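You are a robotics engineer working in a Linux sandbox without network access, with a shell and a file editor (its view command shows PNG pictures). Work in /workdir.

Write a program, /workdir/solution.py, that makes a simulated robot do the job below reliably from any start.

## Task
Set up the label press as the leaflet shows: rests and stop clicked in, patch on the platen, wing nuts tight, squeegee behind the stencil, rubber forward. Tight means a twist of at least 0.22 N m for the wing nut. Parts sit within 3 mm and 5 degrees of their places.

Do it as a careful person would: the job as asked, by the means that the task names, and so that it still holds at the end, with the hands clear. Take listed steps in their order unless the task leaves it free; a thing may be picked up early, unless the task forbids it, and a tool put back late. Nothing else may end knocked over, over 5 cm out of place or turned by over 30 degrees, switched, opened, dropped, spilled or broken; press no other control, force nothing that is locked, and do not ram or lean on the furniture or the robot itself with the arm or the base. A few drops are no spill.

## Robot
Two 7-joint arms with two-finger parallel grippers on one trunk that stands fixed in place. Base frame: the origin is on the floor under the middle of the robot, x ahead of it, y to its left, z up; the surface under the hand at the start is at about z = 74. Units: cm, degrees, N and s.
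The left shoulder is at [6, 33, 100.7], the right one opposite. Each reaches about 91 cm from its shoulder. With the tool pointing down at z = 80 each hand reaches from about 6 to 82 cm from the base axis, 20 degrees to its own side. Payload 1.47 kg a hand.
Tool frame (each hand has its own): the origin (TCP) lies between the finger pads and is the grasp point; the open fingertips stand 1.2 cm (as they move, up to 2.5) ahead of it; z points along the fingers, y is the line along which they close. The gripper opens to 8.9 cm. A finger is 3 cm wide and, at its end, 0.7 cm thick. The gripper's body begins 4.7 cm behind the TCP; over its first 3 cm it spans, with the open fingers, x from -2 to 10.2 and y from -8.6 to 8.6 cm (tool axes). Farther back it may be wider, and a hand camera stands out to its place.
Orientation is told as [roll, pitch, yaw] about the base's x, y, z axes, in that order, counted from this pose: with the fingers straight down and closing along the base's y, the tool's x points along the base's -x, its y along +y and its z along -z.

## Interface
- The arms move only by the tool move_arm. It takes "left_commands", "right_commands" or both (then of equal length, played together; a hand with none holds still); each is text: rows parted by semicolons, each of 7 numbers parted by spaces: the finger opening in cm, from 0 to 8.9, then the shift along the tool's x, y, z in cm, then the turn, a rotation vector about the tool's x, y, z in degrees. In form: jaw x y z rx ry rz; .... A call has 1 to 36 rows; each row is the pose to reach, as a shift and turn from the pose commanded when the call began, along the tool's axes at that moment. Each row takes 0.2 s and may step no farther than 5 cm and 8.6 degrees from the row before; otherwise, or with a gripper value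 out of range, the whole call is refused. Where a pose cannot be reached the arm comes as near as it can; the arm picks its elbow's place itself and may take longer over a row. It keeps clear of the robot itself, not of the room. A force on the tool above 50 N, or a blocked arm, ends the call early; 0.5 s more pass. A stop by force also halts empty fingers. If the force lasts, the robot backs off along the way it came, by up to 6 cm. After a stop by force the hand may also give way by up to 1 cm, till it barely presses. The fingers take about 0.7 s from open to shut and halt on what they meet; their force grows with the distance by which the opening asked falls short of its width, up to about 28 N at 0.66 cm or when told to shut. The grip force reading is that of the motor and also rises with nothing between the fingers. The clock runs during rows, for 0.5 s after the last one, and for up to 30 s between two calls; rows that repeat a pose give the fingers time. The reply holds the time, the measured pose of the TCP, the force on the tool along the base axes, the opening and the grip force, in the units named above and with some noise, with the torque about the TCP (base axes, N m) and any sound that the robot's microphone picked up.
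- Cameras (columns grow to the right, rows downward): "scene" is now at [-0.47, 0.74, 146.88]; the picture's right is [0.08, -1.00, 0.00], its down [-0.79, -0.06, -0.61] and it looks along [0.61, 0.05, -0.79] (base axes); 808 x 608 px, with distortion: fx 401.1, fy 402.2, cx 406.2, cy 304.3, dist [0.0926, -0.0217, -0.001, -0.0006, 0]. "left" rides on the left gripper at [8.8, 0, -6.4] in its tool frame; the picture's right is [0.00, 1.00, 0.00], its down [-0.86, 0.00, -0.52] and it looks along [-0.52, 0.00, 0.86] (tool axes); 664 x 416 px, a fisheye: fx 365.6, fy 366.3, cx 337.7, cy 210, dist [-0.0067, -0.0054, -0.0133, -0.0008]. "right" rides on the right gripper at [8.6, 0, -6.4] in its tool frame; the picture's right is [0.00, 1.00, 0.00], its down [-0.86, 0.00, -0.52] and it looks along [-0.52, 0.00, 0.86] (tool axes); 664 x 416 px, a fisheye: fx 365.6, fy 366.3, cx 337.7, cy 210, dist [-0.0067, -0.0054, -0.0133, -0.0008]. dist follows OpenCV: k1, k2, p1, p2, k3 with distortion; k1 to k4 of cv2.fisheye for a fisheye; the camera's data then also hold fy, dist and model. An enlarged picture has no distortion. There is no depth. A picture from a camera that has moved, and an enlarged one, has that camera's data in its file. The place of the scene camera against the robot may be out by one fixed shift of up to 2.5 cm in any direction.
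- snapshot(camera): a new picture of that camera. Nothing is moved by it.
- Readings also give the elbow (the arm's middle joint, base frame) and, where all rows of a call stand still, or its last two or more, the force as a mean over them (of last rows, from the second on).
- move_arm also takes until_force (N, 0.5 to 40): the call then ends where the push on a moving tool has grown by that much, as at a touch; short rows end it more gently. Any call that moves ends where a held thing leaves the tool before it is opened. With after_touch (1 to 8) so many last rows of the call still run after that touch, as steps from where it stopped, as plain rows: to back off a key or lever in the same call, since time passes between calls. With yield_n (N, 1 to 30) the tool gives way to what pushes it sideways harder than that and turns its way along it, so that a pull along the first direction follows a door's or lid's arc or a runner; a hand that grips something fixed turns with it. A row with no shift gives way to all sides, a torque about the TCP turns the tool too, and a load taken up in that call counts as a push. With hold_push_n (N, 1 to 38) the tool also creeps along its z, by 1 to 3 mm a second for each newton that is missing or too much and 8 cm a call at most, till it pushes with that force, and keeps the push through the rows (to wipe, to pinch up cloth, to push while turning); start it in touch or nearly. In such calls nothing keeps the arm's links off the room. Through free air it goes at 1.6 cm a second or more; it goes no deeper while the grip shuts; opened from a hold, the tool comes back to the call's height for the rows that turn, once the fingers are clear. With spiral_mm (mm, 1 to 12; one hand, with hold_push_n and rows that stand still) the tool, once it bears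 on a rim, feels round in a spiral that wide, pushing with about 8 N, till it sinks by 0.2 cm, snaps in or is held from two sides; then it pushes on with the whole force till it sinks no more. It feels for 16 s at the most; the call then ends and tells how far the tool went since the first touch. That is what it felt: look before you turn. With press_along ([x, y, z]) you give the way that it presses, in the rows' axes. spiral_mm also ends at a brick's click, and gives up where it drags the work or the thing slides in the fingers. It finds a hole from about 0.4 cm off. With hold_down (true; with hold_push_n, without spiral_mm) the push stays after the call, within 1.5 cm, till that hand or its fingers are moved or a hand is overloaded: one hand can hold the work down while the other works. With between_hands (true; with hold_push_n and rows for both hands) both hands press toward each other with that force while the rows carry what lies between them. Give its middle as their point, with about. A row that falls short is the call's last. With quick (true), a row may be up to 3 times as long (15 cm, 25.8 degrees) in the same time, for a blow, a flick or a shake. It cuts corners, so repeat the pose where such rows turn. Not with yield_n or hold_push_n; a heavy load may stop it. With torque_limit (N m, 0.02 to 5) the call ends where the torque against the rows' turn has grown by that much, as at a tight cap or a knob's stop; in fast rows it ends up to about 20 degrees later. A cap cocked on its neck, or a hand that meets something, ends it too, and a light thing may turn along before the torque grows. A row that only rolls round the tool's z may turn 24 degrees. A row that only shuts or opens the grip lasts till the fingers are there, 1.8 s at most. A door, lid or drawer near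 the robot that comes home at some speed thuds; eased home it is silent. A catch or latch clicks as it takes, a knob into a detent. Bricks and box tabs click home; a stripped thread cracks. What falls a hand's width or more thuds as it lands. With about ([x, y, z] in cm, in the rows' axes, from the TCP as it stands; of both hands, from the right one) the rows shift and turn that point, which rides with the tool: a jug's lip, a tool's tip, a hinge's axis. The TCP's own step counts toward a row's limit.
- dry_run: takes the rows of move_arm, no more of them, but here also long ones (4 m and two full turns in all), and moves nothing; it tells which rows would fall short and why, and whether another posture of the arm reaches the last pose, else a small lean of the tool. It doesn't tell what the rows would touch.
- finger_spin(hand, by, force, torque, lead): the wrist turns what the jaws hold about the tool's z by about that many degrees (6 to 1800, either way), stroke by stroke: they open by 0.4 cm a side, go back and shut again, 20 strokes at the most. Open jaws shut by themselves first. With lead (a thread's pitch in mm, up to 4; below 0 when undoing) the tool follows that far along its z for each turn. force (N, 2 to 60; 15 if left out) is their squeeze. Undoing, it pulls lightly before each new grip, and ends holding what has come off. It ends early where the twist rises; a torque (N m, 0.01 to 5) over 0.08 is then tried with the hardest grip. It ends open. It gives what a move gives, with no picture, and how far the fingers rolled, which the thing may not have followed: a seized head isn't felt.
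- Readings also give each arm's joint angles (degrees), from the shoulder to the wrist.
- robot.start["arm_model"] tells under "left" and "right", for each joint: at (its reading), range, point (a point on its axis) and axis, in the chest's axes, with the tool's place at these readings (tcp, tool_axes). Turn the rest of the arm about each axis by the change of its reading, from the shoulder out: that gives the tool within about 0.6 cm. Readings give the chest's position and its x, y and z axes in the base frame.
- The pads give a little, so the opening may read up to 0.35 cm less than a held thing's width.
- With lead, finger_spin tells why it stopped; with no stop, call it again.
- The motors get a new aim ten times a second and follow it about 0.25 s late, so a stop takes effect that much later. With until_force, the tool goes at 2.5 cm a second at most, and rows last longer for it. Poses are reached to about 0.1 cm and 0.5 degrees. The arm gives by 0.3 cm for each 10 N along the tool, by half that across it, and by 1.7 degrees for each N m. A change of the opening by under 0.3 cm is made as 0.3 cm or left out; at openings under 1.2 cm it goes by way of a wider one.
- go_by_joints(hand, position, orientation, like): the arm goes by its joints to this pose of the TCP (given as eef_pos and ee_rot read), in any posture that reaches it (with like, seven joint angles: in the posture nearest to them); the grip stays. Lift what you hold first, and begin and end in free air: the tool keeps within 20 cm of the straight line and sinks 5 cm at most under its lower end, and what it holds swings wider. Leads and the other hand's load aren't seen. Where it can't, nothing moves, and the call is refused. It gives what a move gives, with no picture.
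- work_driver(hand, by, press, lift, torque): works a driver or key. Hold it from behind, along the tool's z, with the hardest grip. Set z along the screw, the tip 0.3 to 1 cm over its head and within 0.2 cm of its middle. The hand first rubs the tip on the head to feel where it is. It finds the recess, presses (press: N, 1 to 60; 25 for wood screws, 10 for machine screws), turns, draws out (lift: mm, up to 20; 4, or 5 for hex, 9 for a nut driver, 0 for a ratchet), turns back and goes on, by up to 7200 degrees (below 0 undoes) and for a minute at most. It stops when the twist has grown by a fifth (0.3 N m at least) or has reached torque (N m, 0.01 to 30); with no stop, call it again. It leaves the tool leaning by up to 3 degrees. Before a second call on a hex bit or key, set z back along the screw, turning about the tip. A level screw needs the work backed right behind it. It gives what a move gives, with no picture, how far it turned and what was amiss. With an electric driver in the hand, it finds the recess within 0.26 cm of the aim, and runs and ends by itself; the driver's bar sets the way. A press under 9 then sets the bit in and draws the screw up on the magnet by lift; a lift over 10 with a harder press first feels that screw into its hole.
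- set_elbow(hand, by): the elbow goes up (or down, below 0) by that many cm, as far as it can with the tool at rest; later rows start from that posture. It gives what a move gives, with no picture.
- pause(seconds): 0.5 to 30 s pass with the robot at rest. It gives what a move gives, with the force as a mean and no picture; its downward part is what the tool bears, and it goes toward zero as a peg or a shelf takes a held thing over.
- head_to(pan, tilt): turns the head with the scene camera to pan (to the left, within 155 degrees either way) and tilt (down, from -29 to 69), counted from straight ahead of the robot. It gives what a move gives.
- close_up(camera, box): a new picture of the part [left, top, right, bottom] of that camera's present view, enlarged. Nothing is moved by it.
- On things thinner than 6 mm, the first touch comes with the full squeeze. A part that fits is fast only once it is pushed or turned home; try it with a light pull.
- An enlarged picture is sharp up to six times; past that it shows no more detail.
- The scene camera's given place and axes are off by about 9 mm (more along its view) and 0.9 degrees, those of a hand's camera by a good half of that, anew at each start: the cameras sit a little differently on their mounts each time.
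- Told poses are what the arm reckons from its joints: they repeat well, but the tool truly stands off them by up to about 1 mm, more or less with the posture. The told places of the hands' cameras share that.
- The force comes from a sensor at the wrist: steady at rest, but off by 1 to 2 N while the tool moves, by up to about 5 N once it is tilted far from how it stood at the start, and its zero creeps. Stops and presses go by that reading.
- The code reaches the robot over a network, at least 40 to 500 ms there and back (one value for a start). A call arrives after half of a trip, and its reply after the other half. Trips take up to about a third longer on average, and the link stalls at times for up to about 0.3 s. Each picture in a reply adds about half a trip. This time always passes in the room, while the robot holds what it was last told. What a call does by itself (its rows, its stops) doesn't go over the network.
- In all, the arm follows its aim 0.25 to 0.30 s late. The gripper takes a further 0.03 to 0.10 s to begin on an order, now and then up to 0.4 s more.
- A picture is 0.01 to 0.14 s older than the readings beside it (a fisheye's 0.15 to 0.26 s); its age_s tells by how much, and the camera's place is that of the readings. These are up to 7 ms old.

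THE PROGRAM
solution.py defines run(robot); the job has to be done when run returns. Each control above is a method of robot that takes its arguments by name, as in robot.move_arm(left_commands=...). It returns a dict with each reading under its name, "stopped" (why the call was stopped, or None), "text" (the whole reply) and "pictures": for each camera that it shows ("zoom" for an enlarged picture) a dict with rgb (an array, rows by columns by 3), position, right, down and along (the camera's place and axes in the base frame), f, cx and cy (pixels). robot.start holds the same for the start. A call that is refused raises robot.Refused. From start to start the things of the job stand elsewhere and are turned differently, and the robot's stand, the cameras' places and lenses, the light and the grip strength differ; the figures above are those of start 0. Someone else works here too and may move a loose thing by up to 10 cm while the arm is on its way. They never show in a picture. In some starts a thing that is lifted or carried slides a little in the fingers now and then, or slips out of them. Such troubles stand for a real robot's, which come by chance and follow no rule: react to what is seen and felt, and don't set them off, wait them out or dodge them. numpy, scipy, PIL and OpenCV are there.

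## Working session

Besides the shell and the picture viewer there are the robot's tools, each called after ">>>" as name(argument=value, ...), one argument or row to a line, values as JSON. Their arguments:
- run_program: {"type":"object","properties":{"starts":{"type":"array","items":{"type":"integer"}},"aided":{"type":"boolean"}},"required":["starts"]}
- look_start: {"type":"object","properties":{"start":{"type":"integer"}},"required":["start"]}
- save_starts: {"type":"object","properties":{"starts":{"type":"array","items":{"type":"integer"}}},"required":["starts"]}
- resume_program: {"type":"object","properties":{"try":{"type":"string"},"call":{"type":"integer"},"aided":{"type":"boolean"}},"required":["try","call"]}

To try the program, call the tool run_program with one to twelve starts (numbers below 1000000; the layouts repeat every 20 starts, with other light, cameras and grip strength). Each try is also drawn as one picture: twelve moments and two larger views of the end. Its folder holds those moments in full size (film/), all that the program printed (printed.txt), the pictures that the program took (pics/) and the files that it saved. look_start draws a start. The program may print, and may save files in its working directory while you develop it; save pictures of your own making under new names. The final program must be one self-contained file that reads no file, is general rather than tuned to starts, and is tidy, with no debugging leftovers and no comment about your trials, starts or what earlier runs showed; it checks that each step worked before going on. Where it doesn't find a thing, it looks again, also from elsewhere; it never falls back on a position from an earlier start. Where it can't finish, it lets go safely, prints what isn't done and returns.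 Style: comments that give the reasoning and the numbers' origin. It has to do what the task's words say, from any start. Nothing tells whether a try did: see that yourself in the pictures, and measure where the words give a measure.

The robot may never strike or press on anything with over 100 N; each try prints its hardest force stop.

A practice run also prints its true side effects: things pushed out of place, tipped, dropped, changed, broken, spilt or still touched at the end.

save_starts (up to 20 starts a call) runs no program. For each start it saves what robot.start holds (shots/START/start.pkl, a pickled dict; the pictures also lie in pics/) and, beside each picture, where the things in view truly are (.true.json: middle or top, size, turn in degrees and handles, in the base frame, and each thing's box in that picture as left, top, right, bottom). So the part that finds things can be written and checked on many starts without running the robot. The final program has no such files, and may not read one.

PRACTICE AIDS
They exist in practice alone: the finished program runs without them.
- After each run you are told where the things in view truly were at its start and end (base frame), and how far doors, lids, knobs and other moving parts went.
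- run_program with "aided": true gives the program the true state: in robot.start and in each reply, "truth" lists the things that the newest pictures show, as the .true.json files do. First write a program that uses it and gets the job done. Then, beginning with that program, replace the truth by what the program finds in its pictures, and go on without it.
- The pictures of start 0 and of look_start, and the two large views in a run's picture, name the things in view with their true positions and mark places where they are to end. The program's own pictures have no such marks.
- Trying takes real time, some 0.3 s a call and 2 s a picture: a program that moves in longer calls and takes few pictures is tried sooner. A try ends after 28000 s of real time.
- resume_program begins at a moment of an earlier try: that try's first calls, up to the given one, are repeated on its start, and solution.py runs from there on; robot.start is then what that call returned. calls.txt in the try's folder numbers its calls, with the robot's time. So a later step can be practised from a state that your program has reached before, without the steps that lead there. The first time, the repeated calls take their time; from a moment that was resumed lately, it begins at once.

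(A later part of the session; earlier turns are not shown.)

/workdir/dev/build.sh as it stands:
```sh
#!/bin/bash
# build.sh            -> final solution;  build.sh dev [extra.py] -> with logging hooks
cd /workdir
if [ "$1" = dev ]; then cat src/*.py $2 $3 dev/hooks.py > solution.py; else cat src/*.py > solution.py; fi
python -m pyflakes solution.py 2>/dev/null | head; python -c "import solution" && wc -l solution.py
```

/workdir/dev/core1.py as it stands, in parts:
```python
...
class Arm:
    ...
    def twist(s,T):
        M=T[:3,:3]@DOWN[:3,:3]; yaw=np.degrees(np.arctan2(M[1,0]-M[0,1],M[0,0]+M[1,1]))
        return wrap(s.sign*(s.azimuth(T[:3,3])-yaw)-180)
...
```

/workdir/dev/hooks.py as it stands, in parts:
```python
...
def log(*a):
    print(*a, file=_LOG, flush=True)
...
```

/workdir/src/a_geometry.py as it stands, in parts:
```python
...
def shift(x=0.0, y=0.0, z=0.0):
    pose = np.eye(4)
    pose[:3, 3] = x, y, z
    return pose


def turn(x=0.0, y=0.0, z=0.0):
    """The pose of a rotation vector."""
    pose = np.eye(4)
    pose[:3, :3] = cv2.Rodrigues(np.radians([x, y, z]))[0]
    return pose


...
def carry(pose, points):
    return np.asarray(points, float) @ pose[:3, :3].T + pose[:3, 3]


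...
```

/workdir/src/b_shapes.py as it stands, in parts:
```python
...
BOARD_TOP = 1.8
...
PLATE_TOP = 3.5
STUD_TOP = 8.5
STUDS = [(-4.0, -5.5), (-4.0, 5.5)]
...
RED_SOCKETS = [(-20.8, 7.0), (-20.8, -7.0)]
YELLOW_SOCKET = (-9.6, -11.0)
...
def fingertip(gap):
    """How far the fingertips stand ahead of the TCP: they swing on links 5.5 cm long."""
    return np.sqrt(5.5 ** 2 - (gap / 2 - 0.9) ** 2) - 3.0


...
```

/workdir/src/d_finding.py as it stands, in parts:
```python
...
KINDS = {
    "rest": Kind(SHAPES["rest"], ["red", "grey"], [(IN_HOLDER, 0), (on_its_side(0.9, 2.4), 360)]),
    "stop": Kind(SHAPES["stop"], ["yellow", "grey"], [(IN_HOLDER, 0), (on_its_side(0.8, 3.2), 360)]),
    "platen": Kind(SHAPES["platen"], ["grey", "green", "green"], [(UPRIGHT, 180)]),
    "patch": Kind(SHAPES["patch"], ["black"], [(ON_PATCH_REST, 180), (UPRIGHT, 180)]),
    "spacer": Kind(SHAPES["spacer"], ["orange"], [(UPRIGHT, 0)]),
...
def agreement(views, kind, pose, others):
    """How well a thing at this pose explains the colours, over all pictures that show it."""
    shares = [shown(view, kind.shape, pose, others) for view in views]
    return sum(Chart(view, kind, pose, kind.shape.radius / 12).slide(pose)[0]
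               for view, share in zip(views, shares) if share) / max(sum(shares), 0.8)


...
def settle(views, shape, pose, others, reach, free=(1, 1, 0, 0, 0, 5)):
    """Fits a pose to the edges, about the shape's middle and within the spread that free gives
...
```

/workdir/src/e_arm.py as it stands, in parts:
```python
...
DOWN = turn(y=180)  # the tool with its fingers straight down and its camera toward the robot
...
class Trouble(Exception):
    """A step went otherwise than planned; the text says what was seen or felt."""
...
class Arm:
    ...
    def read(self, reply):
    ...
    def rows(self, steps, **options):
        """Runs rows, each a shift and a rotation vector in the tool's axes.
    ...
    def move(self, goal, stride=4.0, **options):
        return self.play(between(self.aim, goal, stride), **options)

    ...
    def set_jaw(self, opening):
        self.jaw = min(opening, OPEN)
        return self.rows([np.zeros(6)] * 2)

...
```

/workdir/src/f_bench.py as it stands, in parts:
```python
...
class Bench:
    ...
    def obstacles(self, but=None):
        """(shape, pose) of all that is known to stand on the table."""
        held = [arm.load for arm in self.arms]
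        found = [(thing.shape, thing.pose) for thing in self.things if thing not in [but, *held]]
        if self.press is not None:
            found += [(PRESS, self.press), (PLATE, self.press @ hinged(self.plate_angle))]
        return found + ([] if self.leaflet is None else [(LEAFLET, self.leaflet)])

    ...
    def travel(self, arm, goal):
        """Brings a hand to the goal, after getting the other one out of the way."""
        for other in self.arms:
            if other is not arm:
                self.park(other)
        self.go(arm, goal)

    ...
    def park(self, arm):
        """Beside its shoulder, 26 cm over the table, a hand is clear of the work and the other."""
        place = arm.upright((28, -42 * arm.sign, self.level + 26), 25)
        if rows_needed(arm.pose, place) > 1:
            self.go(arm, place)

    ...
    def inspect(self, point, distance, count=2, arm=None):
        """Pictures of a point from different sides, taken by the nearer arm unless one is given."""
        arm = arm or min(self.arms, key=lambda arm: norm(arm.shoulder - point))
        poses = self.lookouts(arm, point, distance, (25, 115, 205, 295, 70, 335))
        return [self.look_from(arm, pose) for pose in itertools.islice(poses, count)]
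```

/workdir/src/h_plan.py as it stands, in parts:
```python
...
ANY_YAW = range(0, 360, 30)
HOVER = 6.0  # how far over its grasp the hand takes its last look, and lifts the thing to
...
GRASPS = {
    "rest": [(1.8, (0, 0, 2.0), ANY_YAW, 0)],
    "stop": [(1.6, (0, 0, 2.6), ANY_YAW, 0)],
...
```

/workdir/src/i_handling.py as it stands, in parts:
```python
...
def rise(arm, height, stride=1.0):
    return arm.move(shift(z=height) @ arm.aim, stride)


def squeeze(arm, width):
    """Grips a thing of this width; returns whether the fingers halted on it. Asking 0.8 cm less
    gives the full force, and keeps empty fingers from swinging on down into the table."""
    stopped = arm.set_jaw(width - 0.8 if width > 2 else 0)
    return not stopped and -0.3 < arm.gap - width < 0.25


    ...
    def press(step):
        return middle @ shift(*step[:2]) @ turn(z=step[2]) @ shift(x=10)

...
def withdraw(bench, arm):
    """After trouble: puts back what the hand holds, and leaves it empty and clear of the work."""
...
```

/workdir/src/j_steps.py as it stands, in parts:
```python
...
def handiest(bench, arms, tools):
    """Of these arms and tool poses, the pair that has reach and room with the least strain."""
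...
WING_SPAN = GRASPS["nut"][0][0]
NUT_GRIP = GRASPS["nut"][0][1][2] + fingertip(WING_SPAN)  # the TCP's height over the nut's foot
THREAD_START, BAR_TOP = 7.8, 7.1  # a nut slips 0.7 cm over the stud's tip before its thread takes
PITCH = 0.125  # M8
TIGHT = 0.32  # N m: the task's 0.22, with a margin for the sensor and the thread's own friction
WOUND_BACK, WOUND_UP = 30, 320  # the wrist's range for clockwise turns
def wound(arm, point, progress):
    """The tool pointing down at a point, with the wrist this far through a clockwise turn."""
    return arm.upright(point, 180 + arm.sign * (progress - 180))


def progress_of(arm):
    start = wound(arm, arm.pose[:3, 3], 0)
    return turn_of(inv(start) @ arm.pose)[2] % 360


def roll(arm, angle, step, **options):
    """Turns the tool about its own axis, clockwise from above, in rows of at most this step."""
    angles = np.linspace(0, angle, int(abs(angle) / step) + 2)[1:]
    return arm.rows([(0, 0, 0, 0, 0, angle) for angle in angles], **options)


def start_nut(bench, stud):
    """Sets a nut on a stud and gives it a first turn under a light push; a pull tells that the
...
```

```bash
cd /workdir; cat src/h_plan* src/i_handling*
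```

```text
# ---------------------------------------------------------------------------------------------
# Choosing arm and grasp
# ---------------------------------------------------------------------------------------------

Grasp = collections.namedtuple("Grasp", "pose width cost")  # pose: the tool in the thing's frame
Plan = collections.namedtuple("Plan", "cost arm grasp goal")

ANY_YAW = range(0, 360, 30)
HOVER = 6.0  # how far over its grasp the hand takes its last look, and lifts the thing to

# Grasps from above: (width, the fingertips' place on the thing, yaws, cost). Yaw 0 closes along
# the thing's y. The tips go as deep as what it stands on allows, as it may slide in the grip. The
# squeegee is held high, because the ribs on the fingers' backs must stay over the screen's frame.
GRASPS = {
    "rest": [(1.8, (0, 0, 2.0), ANY_YAW, 0)],
    "stop": [(1.6, (0, 0, 2.6), ANY_YAW, 0)],
    "platen": [(5.6, (0, y, 0.3), (90, 270), abs(y)) for y in (0, -2, 2)],
    "patch": [(5.2, (0, 0, -0.08), (90, 270), 0)],
    "spacer": [(2.4, (0, 0, 0.1), ANY_YAW, 0)],
    "screen": [(3.2, (7.8, 0, 0.3), (90, 270), 0), (2.2, (0, 8.9, 0.45), (0, 180), 1),
               (2.2, (-1, -8.9, 0.45), (0, 180), 1), (2.2, (-8.3, 0, 0.45), (90, 270), 2)],
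    "bar": [(2.4, (0, y, 0.1), (90, 270), abs(y)) for y in (0, -2.5, 2.5)],
    "nut": [(4.16, (0, 0, 0.8), (0, 180), 0), (0.44, (0, 0, 1.35), (90, 270), 1.5)],
    "squeegee": [(4.2, (0, 0, 0.72), (90, 270), 0)],
}

# Grasps of a thing on its side, whose x then points down: (width, the fingertips' place, yaws,
# the fingers' slant from its axis). A pad is 3.2 cm wide; these places keep its one corner off
# the table as the thing lies, and its other corner off the ground once the thing is stood up.
# Grasps along the thing's axis only serve to fetch it out of a tight spot.
ACROSS, ALONG = (0, 180), (90, 270)
SIDE_GRASPS = {
    "rest": [(1.8, (0.7, 0, 2.5), ACROSS, 90), (1.8, (0.0, 0, 2.35), ACROSS, 60),
             (1.8, (-0.6, 0, 1.8), ACROSS, 30), (3.7, (0.7, 0, 1.85), ALONG, 90)],
    "stop": [(1.6, (0.6, 0, 3.2), ACROSS, 90), (1.6, (-0.1, 0, 2.6), ACROSS, 60),
             (1.6, (-0.7, 0, 2.2), ACROSS, 30), (5.2, (0.6, 0, 2.6), ALONG, 90)],
    "nut": [(4.16, (0.72, 0, 1.7), ACROSS, 90), (2.3, (0.72, 0, 1.15), ALONG, 90)],
}


def is_upright(pose):
    return pose[2, 2] > 0.7


def grasps(name, pose):
    def tool(width, tips, yaw, slant=0):
        return shift(*tips) @ turn(y=-slant) @ turn(z=yaw) @ DOWN @ shift(z=-fingertip(width))

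    if not is_upright(pose):
        return [Grasp(tool(width, tips, yaw, slant), width, 0)
                for width, tips, yaws, slant in SIDE_GRASPS[name] for yaw in yaws]
    found = [Grasp(tool(width, tips, yaw), width, cost)
             for width, tips, yaws, cost in GRASPS[name] for yaw in yaws]
    if name == "spacer":  # narrower than a pad, so the pad can stand aside from an obstacle
        found += [Grasp(grasp.pose @ shift(x=x), grasp.width, 1) for grasp in found for x in (-0.7, 0.7)]
    # Leaning by 12 degrees, over a corner of the pads, gains 5 cm of reach.
    for grasp, side in itertools.product(list(found), (-1, 1)):
        corner = shift(1.5 * side, 0, fingertip(grasp.width))
        found.append(Grasp(grasp.pose @ corner @ turn(y=-12 * side) @ inv(corner), grasp.width,
                           grasp.cost + 5))
    return found


def opening_at(bench, thing, tool, width):
    """The opening for fingers round a thing of this width, with the room to their sides; the
    widest that leaves as much room outside them as inside, or failing that the best."""
    def rate(spare):
        opening = round(min(width + 2 * spare, OPEN), 1)
        if bench.room(hand_shape(opening), tool, thing, 0.1) < 0.03:
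            return -1, opening
        return min(spare, bench.room(hand_shape(opening), shift(z=0.6) @ tool, thing, 0.7)), opening

    best = rate(0.7)
    return best if best[0] > 0.5 else max(best, rate(0.45), rate(0.25))


def effort(bench, arm, thing, tool, width, rise):
    """The cost of having the tool here, and rise above it: infinite without reach or room."""
    joints = arm.posture(tool)
    if joints is None or arm.posture(shift(z=rise) @ tool, joints) is None:
        return np.inf
    room, _ = opening_at(bench, thing, tool, width)
    if room < 0.1:
        return np.inf
    # A stretched elbow (joint 4 under 50 degrees) and a wrist near its limit leave no reserve.
    return (6 * (0.7 - room) + max(50 - joints[3], 0) / 15 + max(abs(joints[6]) - 140, 0) / 15
            + abs(joints[6]) / 1000 + abs(tool[1, 3] - arm.shoulder[1]) / 100)


def plan(bench, thing, pose, goals, rise, last):
    """The cheapest way to take a thing from the pose to one of the goals in one grasp, or None.
    In its last grasp a nut has to be held by its wing tips and from straight above, to be turned."""
    options, known = sorted(grasps(thing.name, pose), key=lambda grasp: grasp.cost), {}
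    if last and thing.name == "nut":
        options = [grasp for grasp in options if grasp.cost == 0 and is_upright(pose)]

    def cost(arm, tool, width, rise):
        key = (arm.side, width, rise, *tool.round(2).flat)
        if key not in known:
            known[key] = effort(bench, arm, thing, tool, width, rise)
        return known[key]

    best = Plan(np.inf, None, None, None)
    for grasp in options:
        for arm in bench.arms:
            if grasp.cost >= best.cost:
                break
            first = grasp.cost + cost(arm, pose @ grasp.pose, grasp.width, HOVER)
            for goal in goals if first < best.cost else []:
                total = first + cost(arm, goal @ grasp.pose, grasp.width, rise)
                if total < best.cost:
                    best = Plan(total, arm, grasp, goal)
    return best if best.arm else None


def free_spots(bench, thing):
    """Places on the table with 4 cm of room all round the thing, each at least 10 cm from the
    ones before, nearest first. The table's edge isn't known, so none lies nearer to the robot
    than the things on it do."""
    reach = thing.shape.radius + 4
    disc = Shape([rod(reach, 0.1, 3)], step=2)
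    nearest = min(carry(pose, shape.corners)[:, 0].min() for shape, pose in bench.obstacles())
    spots = [np.array([x, y, bench.level]) for x in np.arange(nearest + reach - 3, 70, 2.5)
             for y in np.arange(-45, 46, 2.5)]
    taken = []
    for spot in sorted(spots, key=lambda spot: norm(spot - (40, 0, bench.level))):
        if (all(norm(spot - other) >= 10 for other in taken)
                and bench.room(disc, shift(*spot), thing, 0.05) > 0):
            taken.append(spot)
            yield shift(*spot)


# A nut tips onto its foot from up to 45 degrees, so it may be let go leaning by 27, on its rim;
# the hand that took it from above then slants by only 63 degrees and stays off the table.
LEANING = shift(x=0.9) @ turn(y=27) @ shift(x=-0.9)


def plan_stopover(bench, thing, goals, rise):
    """A first move to a free spot: to stand a nut up, to turn a thing round for another grasp,
    or to pass it to the other arm. A spot from which one grasp leads to the goal comes first.
    Returns the plan, and the pose in which the thing will rest."""
    as_it_is = UPRIGHT if is_upright(thing.pose) else KINDS[thing.name].restings[1][0]
    ways = [(as_it_is, as_it_is, True)]  # how it is let go, how it rests, whether it is the last stop
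    if thing.name == "nut" and not is_upright(thing.pose):
        ways = [(LEANING, UPRIGHT, True), (LEANING, UPRIGHT, False), (as_it_is, as_it_is, False)]
    spots = list(itertools.islice(free_spots(bench, thing), 8))
    for (release, resting, last), spot in itertools.product(ways, spots):
        options = []
        for place in (spot @ turn(z=yaw) for yaw in range(0, 360, 45)):
            first = plan(bench, thing, thing.pose, [place @ release], 4.0, False)
            second = first and plan(bench, thing, place @ resting, goals, rise, True) if last else first
            if second:
                options.append((first.cost + second.cost, first, place @ resting))
        if options:
            return min(options, key=lambda option: option[0])[1:]
    raise Trouble(f"no grasp brings the {thing.name} to its place")


# ---------------------------------------------------------------------------------------------
# Picking up and putting down
# ---------------------------------------------------------------------------------------------

SEATED = 0.35  # heights are known to about 0.2 cm; a part on top of its pin stands 0.7 or more higher


def frame_for(thing):
    """Half the width, in the camera's pixels, of a picture that holds the thing at close range."""
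    return 272 if thing.shape.radius > 6 else 200


def loose(bench, name):
    return [thing for thing in bench.things if thing.name == name and not thing.placed]


def review(bench, thing):
    """Finds a loose thing afresh in close pictures from two sides, or seeks it elsewhere. Its
    neighbours are sought anew too, where the pictures show their places empty."""
    def has_gone(other):
        others = bench.obstacles(other)
        return (any(shown(view, other.shape, other.pose, others) > 0.9 for view in views)
                and agreement(views, KINDS[other.name], other.pose, others) < 0.2)

    views = bench.inspect(thing.middle, 21 + thing.shape.radius)
    gone = [other for name in KINDS for other in loose(bench, name)
            if other is thing or norm(other.middle - thing.middle) < 15 and has_gone(other)]
    bench.things = [other for other in bench.things if other not in gone]
    enter_finds(bench, views, {other.name for other in gone}, SURE)
    complete(bench, thing.name)
    return min(loose(bench, thing.name), key=lambda other: norm(other.middle - thing.middle))


def confirm(bench, thing, view):
    """Corrects a thing's pose by a picture; fails if it doesn't show about where it should."""
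    others = bench.obstacles(thing)
    pose, share = settle([view], thing.shape, thing.pose, others, 0.2)
    if 0.7 * agreement([view], KINDS[thing.name], pose, others) + 0.3 * share < 0.45:
        raise Trouble(f"the {thing.name} is not where it was")
    thing.pose = pose


def rise(arm, height, stride=1.0):
    return arm.move(shift(z=height) @ arm.aim, stride)


def squeeze(arm, width):
    """Grips a thing of this width; returns whether the fingers halted on it. Asking 0.8 cm less
    gives the full force, and keeps empty fingers from swinging on down into the table."""
    stopped = arm.set_jaw(width - 0.8 if width > 2 else 0)
    return not stopped and -0.3 < arm.gap - width < 0.25


def holds(arm):
    return arm.load is not None and arm.gap > arm.width - 0.3


def check_load(arm):
    if not holds(arm):
        raise Trouble(f"the {arm.load.name} slipped out of the fingers")


def fit_in_hand(view, shape, grip, others):
    """A held thing's pose in the tool, and the share of its edges found. Flat pads leave it free
    to slide and to turn only in their own plane."""
    middle = shift(*carry(grip, shape.middle))

    def moved(step):
        return middle @ nudge(step) @ inv(middle) @ grip

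    sight = view, shape, lambda step: inv(view.camera) @ view.hand @ moved(step), others
    step, share = align([sight], [0.3, 0.1, 0.3, 0.5, 2, 0.5], 0.15)
    return moved(step), share


def pick(bench, thing, arm, grasp):
    view = bench.look_from(arm, shift(z=HOVER) @ thing.pose @ grasp.pose, frame_for(thing))
    confirm(bench, thing, view)
    tool = thing.pose @ grasp.pose
    arm.set_jaw(opening_at(bench, thing, tool, grasp.width)[1])
    arm.home_in(shift(z=3) @ tool)
    if arm.move(tool, 0.3, until_force=4):
        raise Trouble(f"the fingers met something on their way round the {thing.name}")
    if not squeeze(arm, grasp.width):
        raise Trouble(f"the fingers shut to {arm.gap} cm where the {thing.name} was")
    x, _, z = (inv(tool) @ arm.pose)[:3, 3]  # across the pads, their closing has centred it
    grip = inv(grasp.pose @ shift(x, 0, z))
    arm.seen, share = fit_in_hand(arm.look(frame_for(thing)), thing.shape, grip, bench.obstacles(thing))
    if share < 0.45 or norm(carry(arm.seen, thing.shape.middle) - carry(grip, thing.shape.middle)) > 1:
        raise Trouble(f"the {thing.name} doesn't sit in the fingers as it should")
    arm.load, arm.grip, arm.width = thing, grip, arm.gap
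    if rise(arm, 1.5, 0.3) or rise(arm, HOVER - 1.5):
        raise Trouble(f"the {thing.name} did not come up")
    check_load(arm)


def watch_load(arm):
    """Takes a picture, and follows the load if it has slid in the fingers, most likely downward.

    Rounded edges make a fit err along the sight line by up to 0.5 cm, but alike in each picture;
    so only the change since the grasp counts, and only beyond its scatter of 0.2 cm.
    """
    check_load(arm)
    shape, view = arm.load.shape, arm.look(frame_for(arm.load))
    down = -arm.pose[2, :3] * (1, 0, 1)
    fits = [(*fit_in_hand(view, shape, shift(*down * slide) @ arm.seen, []), slide)
            for slide in (0, 0.35, 0.7, 1.05, 1.4)]
    seen, share, _ = max(fits, key=lambda fit: fit[1] - 0.04 * fit[2])
    if share < 0.45:
        raise Trouble(f"the {arm.load.name} has turned in the fingers")
    if norm(carry(seen, shape.corners) - carry(arm.seen, shape.corners), axis=1).mean() > 0.2:
        arm.grip, arm.seen = seen @ inv(arm.seen) @ arm.grip, seen
    return view


def measure_press(bench, arm, view):
    """Where the press lies to this arm in this posture: tool poses are off by up to 1 mm."""
    plate = hinged(bench.plate_angle)
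    others = [(thing.shape, thing.pose) for thing in bench.things if thing.placed]
    others += [(arm.load.shape, view.hand @ arm.grip)] if arm.load else []
    back, middle = inv(view.camera), arm.press @ shift(x=-10)

    def press(step):
        return middle @ shift(*step[:2]) @ turn(z=step[2]) @ shift(x=10)

    sights = [(view, PRESS, lambda step: back @ press(step), others + [(PLATE, arm.press @ plate)]),
              (view, PLATE, lambda step: back @ press(step) @ plate, others)]
    return press(align(sights, [0.1, 0.1, 0.2], 0.12)[0])


def lower(arm, goal, beyond=0.4):
    """Lowers the load straight down till it meets something; returns how far over the goal it is."""
    height = (goal @ inv(arm.grip))[2, 3]
    arm.move(shift(z=height - beyond - arm.pose[2, 3]) @ arm.aim, 0.15, until_force=4)
    return arm.pose[2, 3] - height


def seat(arm, goal, entry):
    """Puts the load on its pins or in its hole, which it first meets entry over the goal. There
    is only 0.5 mm of play, so it often lands on the rim and has to feel its way in."""
    for _ in range(2):
        arm.home_in(shift(z=entry + 0.5) @ goal @ inv(arm.grip))
        over = lower(arm, goal)
        if over > SEATED and holds(arm):
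            arm.rows([np.zeros(6)] * 3, hold_push_n=8, spiral_mm=4,
                     press_along=(-arm.pose[2, :3]).round(4).tolist())
            over = lower(arm, goal)
        if over <= SEATED or not holds(arm):  # if it has slipped out here, it may have fallen right
            return
        rise(arm, entry + 2 - over, 0.4)
        watch_load(arm)
    raise Trouble(f"the {arm.load.name} stays {over:.1f} cm over its place")


def let_go(bench, arm, pose):
    """Opens the fingers as far as there is room, and draws them up off the thing."""
    thing, arm.load = arm.load, None
    thing.pose = pose
    arm.set_jaw(opening_at(bench, thing, arm.pose, arm.width + 0.2)[1])
    rise(arm, HOVER)


def put_down(bench, arm, goal, resting):
    """Sets the load down on the table, or back in its holder."""
    bench.travel(arm, shift(z=4) @ goal @ inv(arm.grip))
    with contextlib.suppress(Trouble):  # however it has turned, it is lowered till it touches
        watch_load(arm)
    check_load(arm)
    seat(arm, goal, 1.2)
    let_go(bench, arm, resting)


def fetch(bench, name, goals, height):
    """Picks up a thing of this name in a grasp that suits one of the goals, by way of stopovers
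    where need be. Returns the arm and that goal."""
    complete(bench, name)
    thing = min(loose(bench, name),
                key=lambda thing: (not is_upright(thing.pose), norm(thing.middle - goals[0][:3, 3])))
    for _ in range(4):
        thing = review(bench, thing)
        direct = plan(bench, thing, thing.pose, goals, height, last=True)
        if direct:
            pick(bench, thing, direct.arm, direct.grasp)
            return direct.arm, direct.goal
        (_, arm, grasp, goal), resting = plan_stopover(bench, thing, goals, height)
        pick(bench, thing, arm, grasp)
        put_down(bench, arm, goal, resting)
    raise Trouble(f"the {name} would not come to lie fit for its grasp")


def withdraw(bench, arm):
    """After trouble: puts back what the hand holds, and leaves it empty and clear of the work."""
    if holds(arm):
        try:
            put_down(bench, arm, arm.load.pose, arm.load.pose)
        except (Trouble, arm.robot.Refused):
            if holds(arm):
                lower(arm, shift(z=bench.level - lowest(arm.load.shape, arm.pose @ arm.grip))
                      @ arm.pose @ arm.grip)
                let_go(bench, arm, arm.pose @ arm.grip)
    if arm.load:  # lost: it is sought first under the place where that happened
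        thing, arm.load = arm.load, None
        pose = arm.pose @ arm.grip
        floor = support(bench, carry(pose, [thing.shape.middle]))[0]
        thing.pose = shift(z=floor - lowest(thing.shape, pose)) @ pose
    if bench.tool_room(arm, arm.pose) < 2:
        arm.set_jaw(max(arm.jaw, arm.gap + 0.6))
        rise(arm, HOVER)
```

```bash
cd /workdir; cat src/j_steps*
```

```text
# ---------------------------------------------------------------------------------------------
# The leaflet's steps
# ---------------------------------------------------------------------------------------------

def handiest(bench, arms, tools):
    """Of these arms and tool poses, the pair that has reach and room with the least strain."""
    def strain(option):
        arm, tool = option
        joints = arm.posture(tool)
        if joints is None or bench.room(hand_shape(OPEN), shift(z=HOVER) @ tool) < 1:
            return np.inf
        return max(70 - joints[3], 0) + abs(joints[6] - arm.joints[6]) / 10 + max(abs(joints[6]) - 140, 0)

    best = min(itertools.product(arms, tools), key=strain)
    if strain(best) == np.inf:
        raise Trouble(f"no hand gets to {tools[0][:3, 3].round()}")
    return best


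def fold_plate(bench):
    """Shut fingers push the plate down along its arc, between the studs and 1 cm from its edge.
    They touch it with their near edge, so their middle goes 0.6 cm farther back."""
    def tool(angle, start, off=0.0):
        point = carry(bench.press @ hinged(angle), (-4.6, 0, PLATE_TOP + off))
        return shift(*point + 0.6 * bench.press[:3, 0] + (0, 0, fingertip(0)) - start[:3, 3]) @ start

    angle = bench.plate_angle
    arm, start = handiest(bench, bench.arms, [tool(angle, bench.press @ turn(z=yaw) @ DOWN, 1)
                                              for yaw in (90, 270)])
    bench.travel(arm, shift(z=HOVER) @ start)
    arm.set_jaw(0)
    if not arm.move(start, 1.0, until_force=6):
        arm.move(tool(angle, start), 0.2, until_force=6)
        for part in np.array_split(np.arange(angle, -4, -2.5), 2):
            arm.play([tool(max(step, -2), start) for step in part], until_force=25)
    rise(arm, 7)
    arm.set_jaw(OPEN)
    measure_plate(bench, [arm.look()])
    if abs(bench.plate_angle) > 3:
        measure_plate(bench, bench.inspect(carry(bench.press, (-2, 0, PLATE_TOP)), 25))
    if abs(bench.plate_angle) > 3:
        raise Trouble(f"the hinge plate stands at {bench.plate_angle:.0f} degrees")
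    bench.plate_angle = 0.0


def bring(bench, name, place, yaws, entry):
    """Fetches a part and seats it at a place on the press. Returns the arm and the part's pose."""
    goals = [bench.press @ shift(*place) @ turn(z=yaw) for yaw in yaws]
    arm, goal = fetch(bench, name, goals, entry + 2)
    if name == "nut":  # with the wrist wound back, for a long first turn
        goal = wound(arm, carry(goal @ inv(arm.grip), (0, 0, 0)), WOUND_BACK) @ arm.grip
    bench.travel(arm, shift(z=entry + 2) @ goal @ inv(arm.grip))
    goal = measure_press(bench, arm, watch_load(arm)) @ inv(bench.press) @ goal
    arm.sounds = ""
    seat(arm, goal, entry)
    return arm, goal


def check_place(bench, arm, thing):
    """Sees that a part lies at its place, with a margin on the task's 3 mm and 5 degrees."""
    arm.set_jaw(OPEN)
    goal, view = thing.pose, arm.look(frame_for(thing))
    thing.pose, share = settle([view], thing.shape, goal, bench.obstacles(thing), 0.15)
    miss = inv(goal) @ thing.pose
    if share < 0.45:
        raise Trouble(f"the {thing.name} doesn't show at its place")
    # Pins and studs leave less play than that; what the picture says beyond it is its own error.
    if norm(miss[:2, 3]) > (0.2 if thing.name in ("patch", "squeegee") else 0.45) or norm(turn_of(miss)) > 3:
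        raise Trouble(f"the {thing.name} lies {norm(miss[:2, 3]):.2f} cm off its place")
    thing.placed = True


def lay(bench, *part):
    arm, goal = bring(bench, *part)
    thing = arm.load
    let_go(bench, arm, goal)
    check_place(bench, arm, thing)


def click_in(bench, name, socket):
    """A peg drops in to 1 mm short of home; shut fingers then press on its top till it snaps."""
    arm, goal = bring(bench, name, (*socket, 0.7), ANY_YAW, 1.1)
    peg = arm.load
    let_go(bench, arm, goal)
    check_place(bench, arm, peg)
    top = carry(peg.pose, (0, 0, peg.shape.corners[:, 2].max() + fingertip(0)))
    arm, tool = handiest(bench, [arm], [arm.upright(top, twist) for twist in range(30, 331, 30)])
    bench.travel(arm, shift(z=3) @ tool)
    arm.set_jaw(0)
    arm.home_in(shift(z=1) @ tool)
    unloaded = arm.force[2]
    touched = arm.move(shift(z=-0.5) @ tool, 0.15, until_force=4)
    for _ in range(9):  # arm and fingers give 0.4 cm for about 7 N; a push fit takes up to 45 N
        if not touched or "snap" in arm.sounds or arm.force[2] - unloaded > 40:
            break
        if arm.rows([(0, 0, depth, 0, 0, 0) for depth in (0.1, 0.2, 0.3, 0.4)]):
            break
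    over, push = arm.pose[2, 3] - tool[2, 3], arm.force[2] - unloaded
    rise(arm, HOVER)
    if not touched or abs(over) > SEATED or "snap" not in arm.sounds and push < 38:
        peg.placed = False
        raise Trouble(f"the {name} did not click in")


# ---------------------------------------------------------------------------------------------
# The wing nuts
# ---------------------------------------------------------------------------------------------

WING_SPAN = GRASPS["nut"][0][0]
NUT_GRIP = GRASPS["nut"][0][1][2] + fingertip(WING_SPAN)  # the TCP's height over the nut's foot
THREAD_START, BAR_TOP = 7.8, 7.1  # a nut slips 0.7 cm over the stud's tip before its thread takes
PITCH = 0.125  # M8
TIGHT = 0.32  # N m: the task's 0.22, with a margin for the sensor and the thread's own friction
WOUND_BACK, WOUND_UP = 30, 320  # the wrist's range for clockwise turns


def wound(arm, point, progress):
    """The tool pointing down at a point, with the wrist this far through a clockwise turn."""
    return arm.upright(point, 180 + arm.sign * (progress - 180))


def progress_of(arm):
    start = wound(arm, arm.pose[:3, 3], 0)
    return turn_of(inv(start) @ arm.pose)[2] % 360


def roll(arm, angle, step, **options):
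    """Turns the tool about its own axis, clockwise from above, in rows of at most this step."""
    angles = np.linspace(0, angle, int(abs(angle) / step) + 2)[1:]
    return arm.rows([(0, 0, 0, 0, 0, angle) for angle in angles], **options)


def start_nut(bench, stud):
    """Sets a nut on a stud and gives it a first turn under a light push; a pull tells that the
    thread has taken. Returns with the nut in the fingers."""
    arm, _ = bring(bench, "nut", (*stud, THREAD_START), ANY_YAW, STUD_TOP - THREAD_START)
    check_load(arm)
    for _ in range(2):
        roll(arm, (WOUND_UP - WOUND_BACK) / 2, 12, hold_push_n=4, torque_limit=0.15)
    height = arm.pose[2, 3]
    arm.move(shift(z=0.8) @ arm.aim, 0.08, until_force=7)
    check_load(arm)
    if arm.pose[2, 3] - height > 0.2:
        rise(arm, 3)
        raise Trouble("the nut's thread did not take")
    nut, arm.load = arm.load, None
    nut.pose, nut.placed = arm.pose @ arm.grip, True
    return arm, nut


def regrip(bench, arm, nut):
    """Takes the nut anew by its wing tips, with the wrist wound back as far as they allow."""
    x, y, z = nut.pose[:3, 3]
    point = x, y, max(z, arm.press[2, 3] + BAR_TOP) + NUT_GRIP
    progress = progress_of(arm)
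    arm.jaw = WING_SPAN + 1.2
    arm.rows([np.zeros(6)] + [six_of(inv(arm.aim) @ wound(arm, point, progress))])
    if progress - 180 > WOUND_BACK:
        roll(arm, -180, 22.6)
    if not squeeze(arm, WING_SPAN):
        raise Trouble(f"the fingers shut to {arm.gap} cm on the nut's wings")
```

```bash
cd /workdir; python - <<'E'
import re
p='src/j_steps.py'; s=open(p).read()
s+='''

def find_wings(bench, nut):
    """Sees how a nut stands on its stud, and brings open fingers round its wing tips."""
    views, others = bench.inspect(nut.middle, 23), bench.obstacles(nut)
    poses = [settle(views, nut.shape, nut.pose @ turn(z=yaw), others, 0.15, (0.1, 0.1, 0.1, 0, 0, 10))[0]
             for yaw in range(0, 180, 15)]
    pose = max(poses, key=lambda pose: agreement(views, KINDS["nut"], pose, others))
    if agreement(views, KINDS["nut"], pose, others) < 0.3:
        nut.placed = False
        raise Trouble("the nut doesn't show on its stud")
    nut.pose = pose
    arm, tool = handiest(bench, [views[0].arm], [shift(z=NUT_GRIP) @ pose @ turn(z=yaw) @ DOWN
                                                 for yaw in (0, 180)])
    bench.travel(arm, shift(z=HOVER) @ tool)
    arm.set_jaw(WING_SPAN + 1.2)
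    if arm.move(tool, 0.3, until_force=4):
        raise Trouble("the fingers met something on their way round the nut")
    return arm


def run_down(bench, arm, nut):
    """Screws a nut down by half turns till it bears; slowly at the end, so as to stop there."""
    for _ in range(18):  # 0.7 cm of thread make 11 half turns
        regrip(bench, arm, nut)
        before, over = progress_of(arm), nut.pose[2, 3] - arm.press[2, 3] - BAR_TOP
        stopped = roll(arm, WOUND_UP - before, 15 if over > 0.2 else 6, torque_limit=0.08)
        turned = progress_of(arm) - before
        nut.pose = nut.pose @ shift(z=-PITCH * turned / 360) @ turn(z=-turned)
        if stopped and over < 0.4:
            return
    raise Trouble("the nut does not come to bear on the bar")


def tighten(bench, arm, nut):
    """Takes the wings by their faces, over the stud's tip: there the pads' whole width is the
    lever. Turns in small steps till two readings in a row, which chatter, show the twist."""
    point = (*nut.pose[:2, 3], arm.press[2, 3] + STUD_TOP + 0.2 + fingertip(WING_THICKNESS))
    progress = progress_of(arm)
    arm.set_jaw(WING_SPAN + 1.2)
    arm.move(wound(arm, point, progress), 1.0)
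    roll(arm, -90 if progress - 90 > WOUND_BACK else 90, 22.6)
    unloaded, twists = arm.torque[2], [0.0]
    if not squeeze(arm, WING_THICKNESS):
        raise Trouble(f"the fingers shut to {arm.gap} cm on the nut's wings")
    while min(twists[-2:]) < TIGHT and len(twists) < 35 and "crack" not in arm.sounds:
        arm.rows([(0, 0, 0, 0, 0, 2)] * 3)
        twists.append(arm.torque[2] - unloaded)
    arm.set_jaw(WING_SPAN + 1.2)
    rise(arm, HOVER)
    if min(twists[-2:]) < TIGHT:
        raise Trouble(f"the nut's twist came to only {max(twists):.2f} N m")


def fasten(bench, stud):
    """Screws a nut onto a stud, or goes on with the one that is already on it."""
    place = carry(bench.press, (*stud, BAR_TOP))
    started = [thing for thing in bench.things
               if thing.name == "nut" and thing.placed and norm(thing.middle - place) < 3]
    arm, nut = (find_wings(bench, started[0]), started[0]) if started else start_nut(bench, stud)
    run_down(bench, arm, nut)
    tighten(bench, arm, nut)
'''
s=s.replace('''WING_SPAN = GRASPS["nut"][0][0]
''','''WING_SPAN, WING_THICKNESS = [grasp[0] for grasp in GRASPS["nut"]]
''')
open(p,'w').write(s)
p='src/h_plan.py'; s=open(p).read()
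s=s.replace('''"patch": [(5.2, (0, 0, -0.08), (90, 270), 0)],''','''"patch": [(5.2, (0, 0, -0.08), (90, 270), 0), (5.2, (0, 0, 0.06), (90, 270), 1)],''')
open(p,'w').write(s)
open('src/k_run.py','w').write('''

# ---------------------------------------------------------------------------------------------
# The job
# ---------------------------------------------------------------------------------------------

def clear_hands(bench):
    for arm in bench.arms:
        bench.park(arm)


# In the leaflet's order. A part's row: its name, its place in the press's frame, the yaws it may
# have there, and how far over its place it first meets a pin, a stud or a rim.
STEPS = [
    ("find the press and its parts", take_stock),
    ("fold the hinge plate down", fold_plate),
    ("click in the left rest", click_in, "rest", RED_SOCKETS[0]),
    ("click in the right rest", click_in, "rest", RED_SOCKETS[1]),
    ("click in the stop", click_in, "stop", YELLOW_SOCKET),
    ("put the platen on its pins", lay, "platen", (-15.1, 0, BOARD_TOP), (0, 180), 1.3),
    ("lay the patch on the platen", lay, "patch", (-15.1, 0, 3.6), (0, 180), 0.35),
    ("put a spacer on the right stud", lay, "spacer", (*STUDS[0], PLATE_TOP), ANY_YAW, 5.0),
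    ("put a spacer on the left stud", lay, "spacer", (*STUDS[1], PLATE_TOP), ANY_YAW, 5.0),
    ("put the screen on the studs", lay, "screen", (-11.95, 0, 4.3), (0,), 4.2),
    ("put the clamp bar on the studs", lay, "bar", (-4.0, 0, 6.1), (0, 180), 2.4),
    ("tighten a wing nut on the right stud", fasten, STUDS[0]),
    ("tighten a wing nut on the left stud", fasten, STUDS[1]),
    ("lay the squeegee behind the stencil", lay, "squeegee", (-9.2, 0, 4.45), (0,), 2.7),
    ("take the hands clear", clear_hands),
]
TRIES = 5


def attempt(bench, failures, title, step, *arguments):
    """Runs a step till it works, freeing the hands after each failure; returns whether it did."""
    for _ in range(TRIES):
        try:
            step(bench, *arguments)
            return True
        except failures as failure:
            print(f"{title}: {failure}")
        for arm in bench.arms:
            with contextlib.suppress(*failures):
                withdraw(bench, arm)
    return False


def run(robot):
    bench, failures = Bench(robot), (Trouble, robot.Refused)
    for index, step in enumerate(STEPS):
        if not attempt(bench, failures, *step):
            with contextlib.suppress(*failures):
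                clear_hands(bench)
            print("Not done: " + "; ".join(title for title, *_ in STEPS[index:]))
            return
    print("The press is set up.")
''')
open('dev/x4.py','w').write('''

STEPS=STEPS[11:]
_rg=regrip; _cnt=[0]
def regrip(bench,arm,nut):
    _cnt[0]+=1
    if _cnt[0]==4: raise Trouble('test')
    log('nut z %.2f p %.0f'%(nut.pose[2,3]-arm.press[2,3],progress_of(arm)))
    _rg(bench,arm,nut)
_tg=tighten; _c2=[0]
def tighten(bench,arm,nut):
    global TIGHT,TRIES
    _c2[0]+=1
    if _c2[0]==2: TIGHT=0.9; TRIES=1
    try: _tg(bench,arm,nut)
    except Trouble:
        if _c2[0]==1: raise
''')
E
grep -n "stop\|yellow" runs/013_start18/log.txt | head -5; grep " M \[" runs/013_start18/log.txt | tail -60 | head -12 | cut -c1-220; dev/build.sh dev dev/x4.py dev/state.py
```

```text
53:  #599 1008s move r 11 jaw ['3.3600'] {'until_force': 4} [-3.9  -5.46 11.03] [-0.1, 0.0, 5.9] F [0.1, -0.3, 0.2] M [0.09, 0.0, 0.03] gap 4.16 q357 [  -2.    1. -150.] STOP stopped in row 10 (right hand): the force on the tool changed by as much as was asked; the commanded pose now lies on the row's line, as far along as the tool got 
57:  #602 1017s move r 10 jaw ['3.3600'] {'until_force': 7} [-3.91 -5.47 10.9 ] [-0.1, -0.1, 75.8] F [0.2, -0.5, -1.0] M [0.06, 0.06, -0.02] gap 4.16 q357 [-42.  24. 124.] STOP stopped in row 8 (right hand): the force on the tool changed by as much as was asked; the commanded pose now lies on the row's line, as far along as the tool got 
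111:  #646 1140s move r 31 jaw ['3.3600'] {'torque_limit': 0.08} [-3.87 -5.45 10.37] [0.0, -0.2, -168.5] F [0.0, -0.4, 0.1] M [-0.03, 0.03, -0.07] gap 4.2 q357 [-20.  11.  17.] STOP stopped in row 12 (right hand): the torque grew by the amount asked; the commanded pose is now the measured one 
156:  #689 1210s move r 11 jaw ['3.3600'] {'until_force': 4} [-3.86  5.53 11.07] [0.2, -0.1, 14.3] F [2.4, 1.2, 0.3] M [0.08, -0.12, 0.02] gap 4.16 q357 [   2.   -1. -149.] STOP stopped in row 10 (right hand): the force on the tool changed by as much as was asked; the commanded pose now lies on the row's line, as far along as the tool got 
160:  #692 1219s move r 11 jaw ['3.3600'] {'until_force': 7} [-3.92  5.57 10.93] [-0.2, -0.4, 84.0] F [0.4, 0.4, 0.4] M [0.04, -0.06, -0.03] gap 4.16 q357 [-42.  32. 122.] STOP stopped in row 7 (right hand): the force on the tool changed by as much as was asked; the commanded pose now lies on the row's line, as far along as the tool got 
  #748 1354s move r 3 jaw ['3.3600']  [-3.99  5.55 10.24] [-0.2, -0.3, 162.2] F [-0.2, 2.7, -0.1] M [0.22, -0.08, 0.13] gap 4.16 q357 [-21.  15.  53.]  
  #749 1355s move r 3 jaw ['3.3600']  [-3.94  5.53 10.23] [0.0, -0.2, 159.0] F [0.7, 0.8, -0.3] M [0.23, -0.01, 0.03] gap 4.11 q357 [-21.  16.  56.]  
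  #750 1357s move r 3 jaw ['3.3600']  [-3.93  5.53 10.24] [0.0, -0.2, 156.0] F [-0.1, -0.6, -0.1] M [0.16, -0.04, 0.06] gap 4.05 q357 [-22.  16.  59.]  
  #751 1359s move r 3 jaw ['3.3600']  [-3.94  5.53 10.24] [0.0, -0.2, 152.8] F [0.3, -0.1, -0.2] M [0.12, -0.07, 0.01] gap 4.0 q357 [-22.  16.  62.]  
  #752 1360s move r 3 jaw ['3.3600']  [-3.94  5.53 10.24] [-0.1, -0.2, 149.8] F [0.1, -0.5, -0.3] M [0.23, -0.08, -0.05] gap 3.92 q357 [-23.  17.  65.]  
  #753 1362s move r 3 jaw ['3.3600']  [-3.94  5.53 10.25] [-0.1, -0.2, 146.9] F [-0.7, -1.1, -0.1] M [0.24, -0.06, -0.23] gap 3.85 q357 [-23.  17.  67.]  
  #754 1364s move r 3 jaw ['3.3600']  [-3.93  5.52 10.26] [-0.2, -0.3, 143.7] F [-1.2, -1.5, 0.6] M [0.1, -0.03, -0.18] gap 3.72 q357 [-24.  18.  70.]  
  #755 1366s move r 3 jaw ['3.3600']  [-3.97  5.54 10.26] [-0.3, -0.2, 140.8] F [1.9, 1.0, -0.4] M [-0.04, -0.02, -0.2] gap 3.61 q357 [-24.  18.  73.]  
  #756 1368s move r 3 jaw ['3.3600']  [-3.97  5.53 10.33] [-0.2, -0.3, 137.6] F [-0.1, 0.6, 1.8] M [0.1, -0.01, -0.34] gap 3.48 q357 [-25.  18.  76.] STOP stopped in row 3 (right hand): the held thing left the tool; the 
  #757 1370s move r 3 jaw ['3.3600']  [-3.99  5.57 10.34] [0.0, -0.2, 134.7] F [0.0, -0.3, -1.1] M [0.12, -0.05, -0.02] gap 3.37 q357 [-25.  19.  79.]  
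  #758 1371s move r 3 jaw ['3.3600']  [-3.94  5.49 10.36] [-0.1, -0.3, 131.5] F [-0.2, -0.6, 0.0] M [0.09, -0.04, 0.0] gap 3.32 q357 [-26.  19.  82.]  
  #759 1372s move r 3 jaw ['3.3600']  [-3.91  5.57 10.35] [-0.1, -0.3, 128.3] F [0.0, -1.0, -0.1] M [0.15, 0.0, 0.0] gap 3.32 q357 [-26.  19.  85.]  
1823 solution.py
```

>>> resume_program(
  try="011_start18",
  call=548,
  aided=true,
)

```text
start 18: the program ran to its end; ended at 1361 s after 235 calls; force stops 0; side effects: none; picture: runs/014_start18/film.png
truly, at the start (base frame, cm): white platen middle [33.1, 35.7, 75.1], turned -100.0 degrees; black patch middle [45.1, -35.3, 75.8], turned -71.0 degrees; orange spacer middle [62.4, -15.0, 74.4], turned 163.0 degrees; orange spacer middle [65.9, -32.5, 74.4], turned 121.0 degrees; violet label screen middle [53.6, 39.6, 74.9], turned 117.0 degrees; clamp bar middle [26.5, 15.8, 74.5], turned 74.0 degrees; label squeegee middle [33.1, -28.2, 74.8], turned 149.0 degrees; red screen rest middle [51.6, -14.5, 76.6], turned -71.0 degrees; red screen rest middle [53.2, -19.3, 76.6], turned -71.0 degrees; yellow side stop middle [54.8, -24.0, 77.4], turned -71.0 degrees; wing nut middle [38.9, -16.3, 75.1], turned -108.0 degrees; wing nut middle [46.0, -26.0, 75.1], turned -103.0 degrees; blue hinge plate middle [54.1, 5.0, 79.3], turned to 70.0 degrees (shut 0.0, open 70.0); patch rest middle [45.1, -35.3, 74.8], turned -71.0 degrees; stop holder middle [53.2, -19.3, 75.0], turned -71.0 degrees
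truly, at the end (base frame, cm): white platen middle [39.5, 4.9, 76.9], turned 90.0 degrees; violet label screen middle [42.7, 5.0, 79.2], turned -90.0 degrees; clamp bar middle [50.6, 5.0, 80.6], turned 90.0 degrees; label squeegee middle [33.1, -28.2, 74.8], turned 149.0 degrees; red screen rest middle [33.8, 12.0, 76.4], turned -35.0 degrees; red screen rest middle [33.8, -2.0, 76.4], turned -9.0 degrees; yellow side stop middle [45.0, -6.0, 77.2], turned -32.0 degrees; wing nut middle [50.6, -0.5, 82.7], turned -15.0 degrees; wing nut middle [46.0, -26.0, 75.1], turned -103.0 degrees; patch rest middle [45.1, -35.3, 74.8], turned -71.0 degrees; stop holder middle [53.2, -19.3, 75.0], turned -72.0 degrees
truly, parts that move: blue hinge plate turns from 0 (shut) to 70 (open) degrees: 70 at the start, -0 to 70 on the way, -0 at the end
tighten a wing nut on the right stud: the fingers shut to 3.37 cm where the nut was
tighten a wing nut on the right stud: test
tighten a wing nut on the right stud: the nut doesn't show on its stud
tighten a wing nut on the right stud: a nut is not to be seen
tighten a wing nut on the right stud: a nut is not to be seen
Not done: tighten a wing nut on the right stud; tighten a wing nut on the left stud; lay the squeegee behind the stencil; take the hands clear
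```

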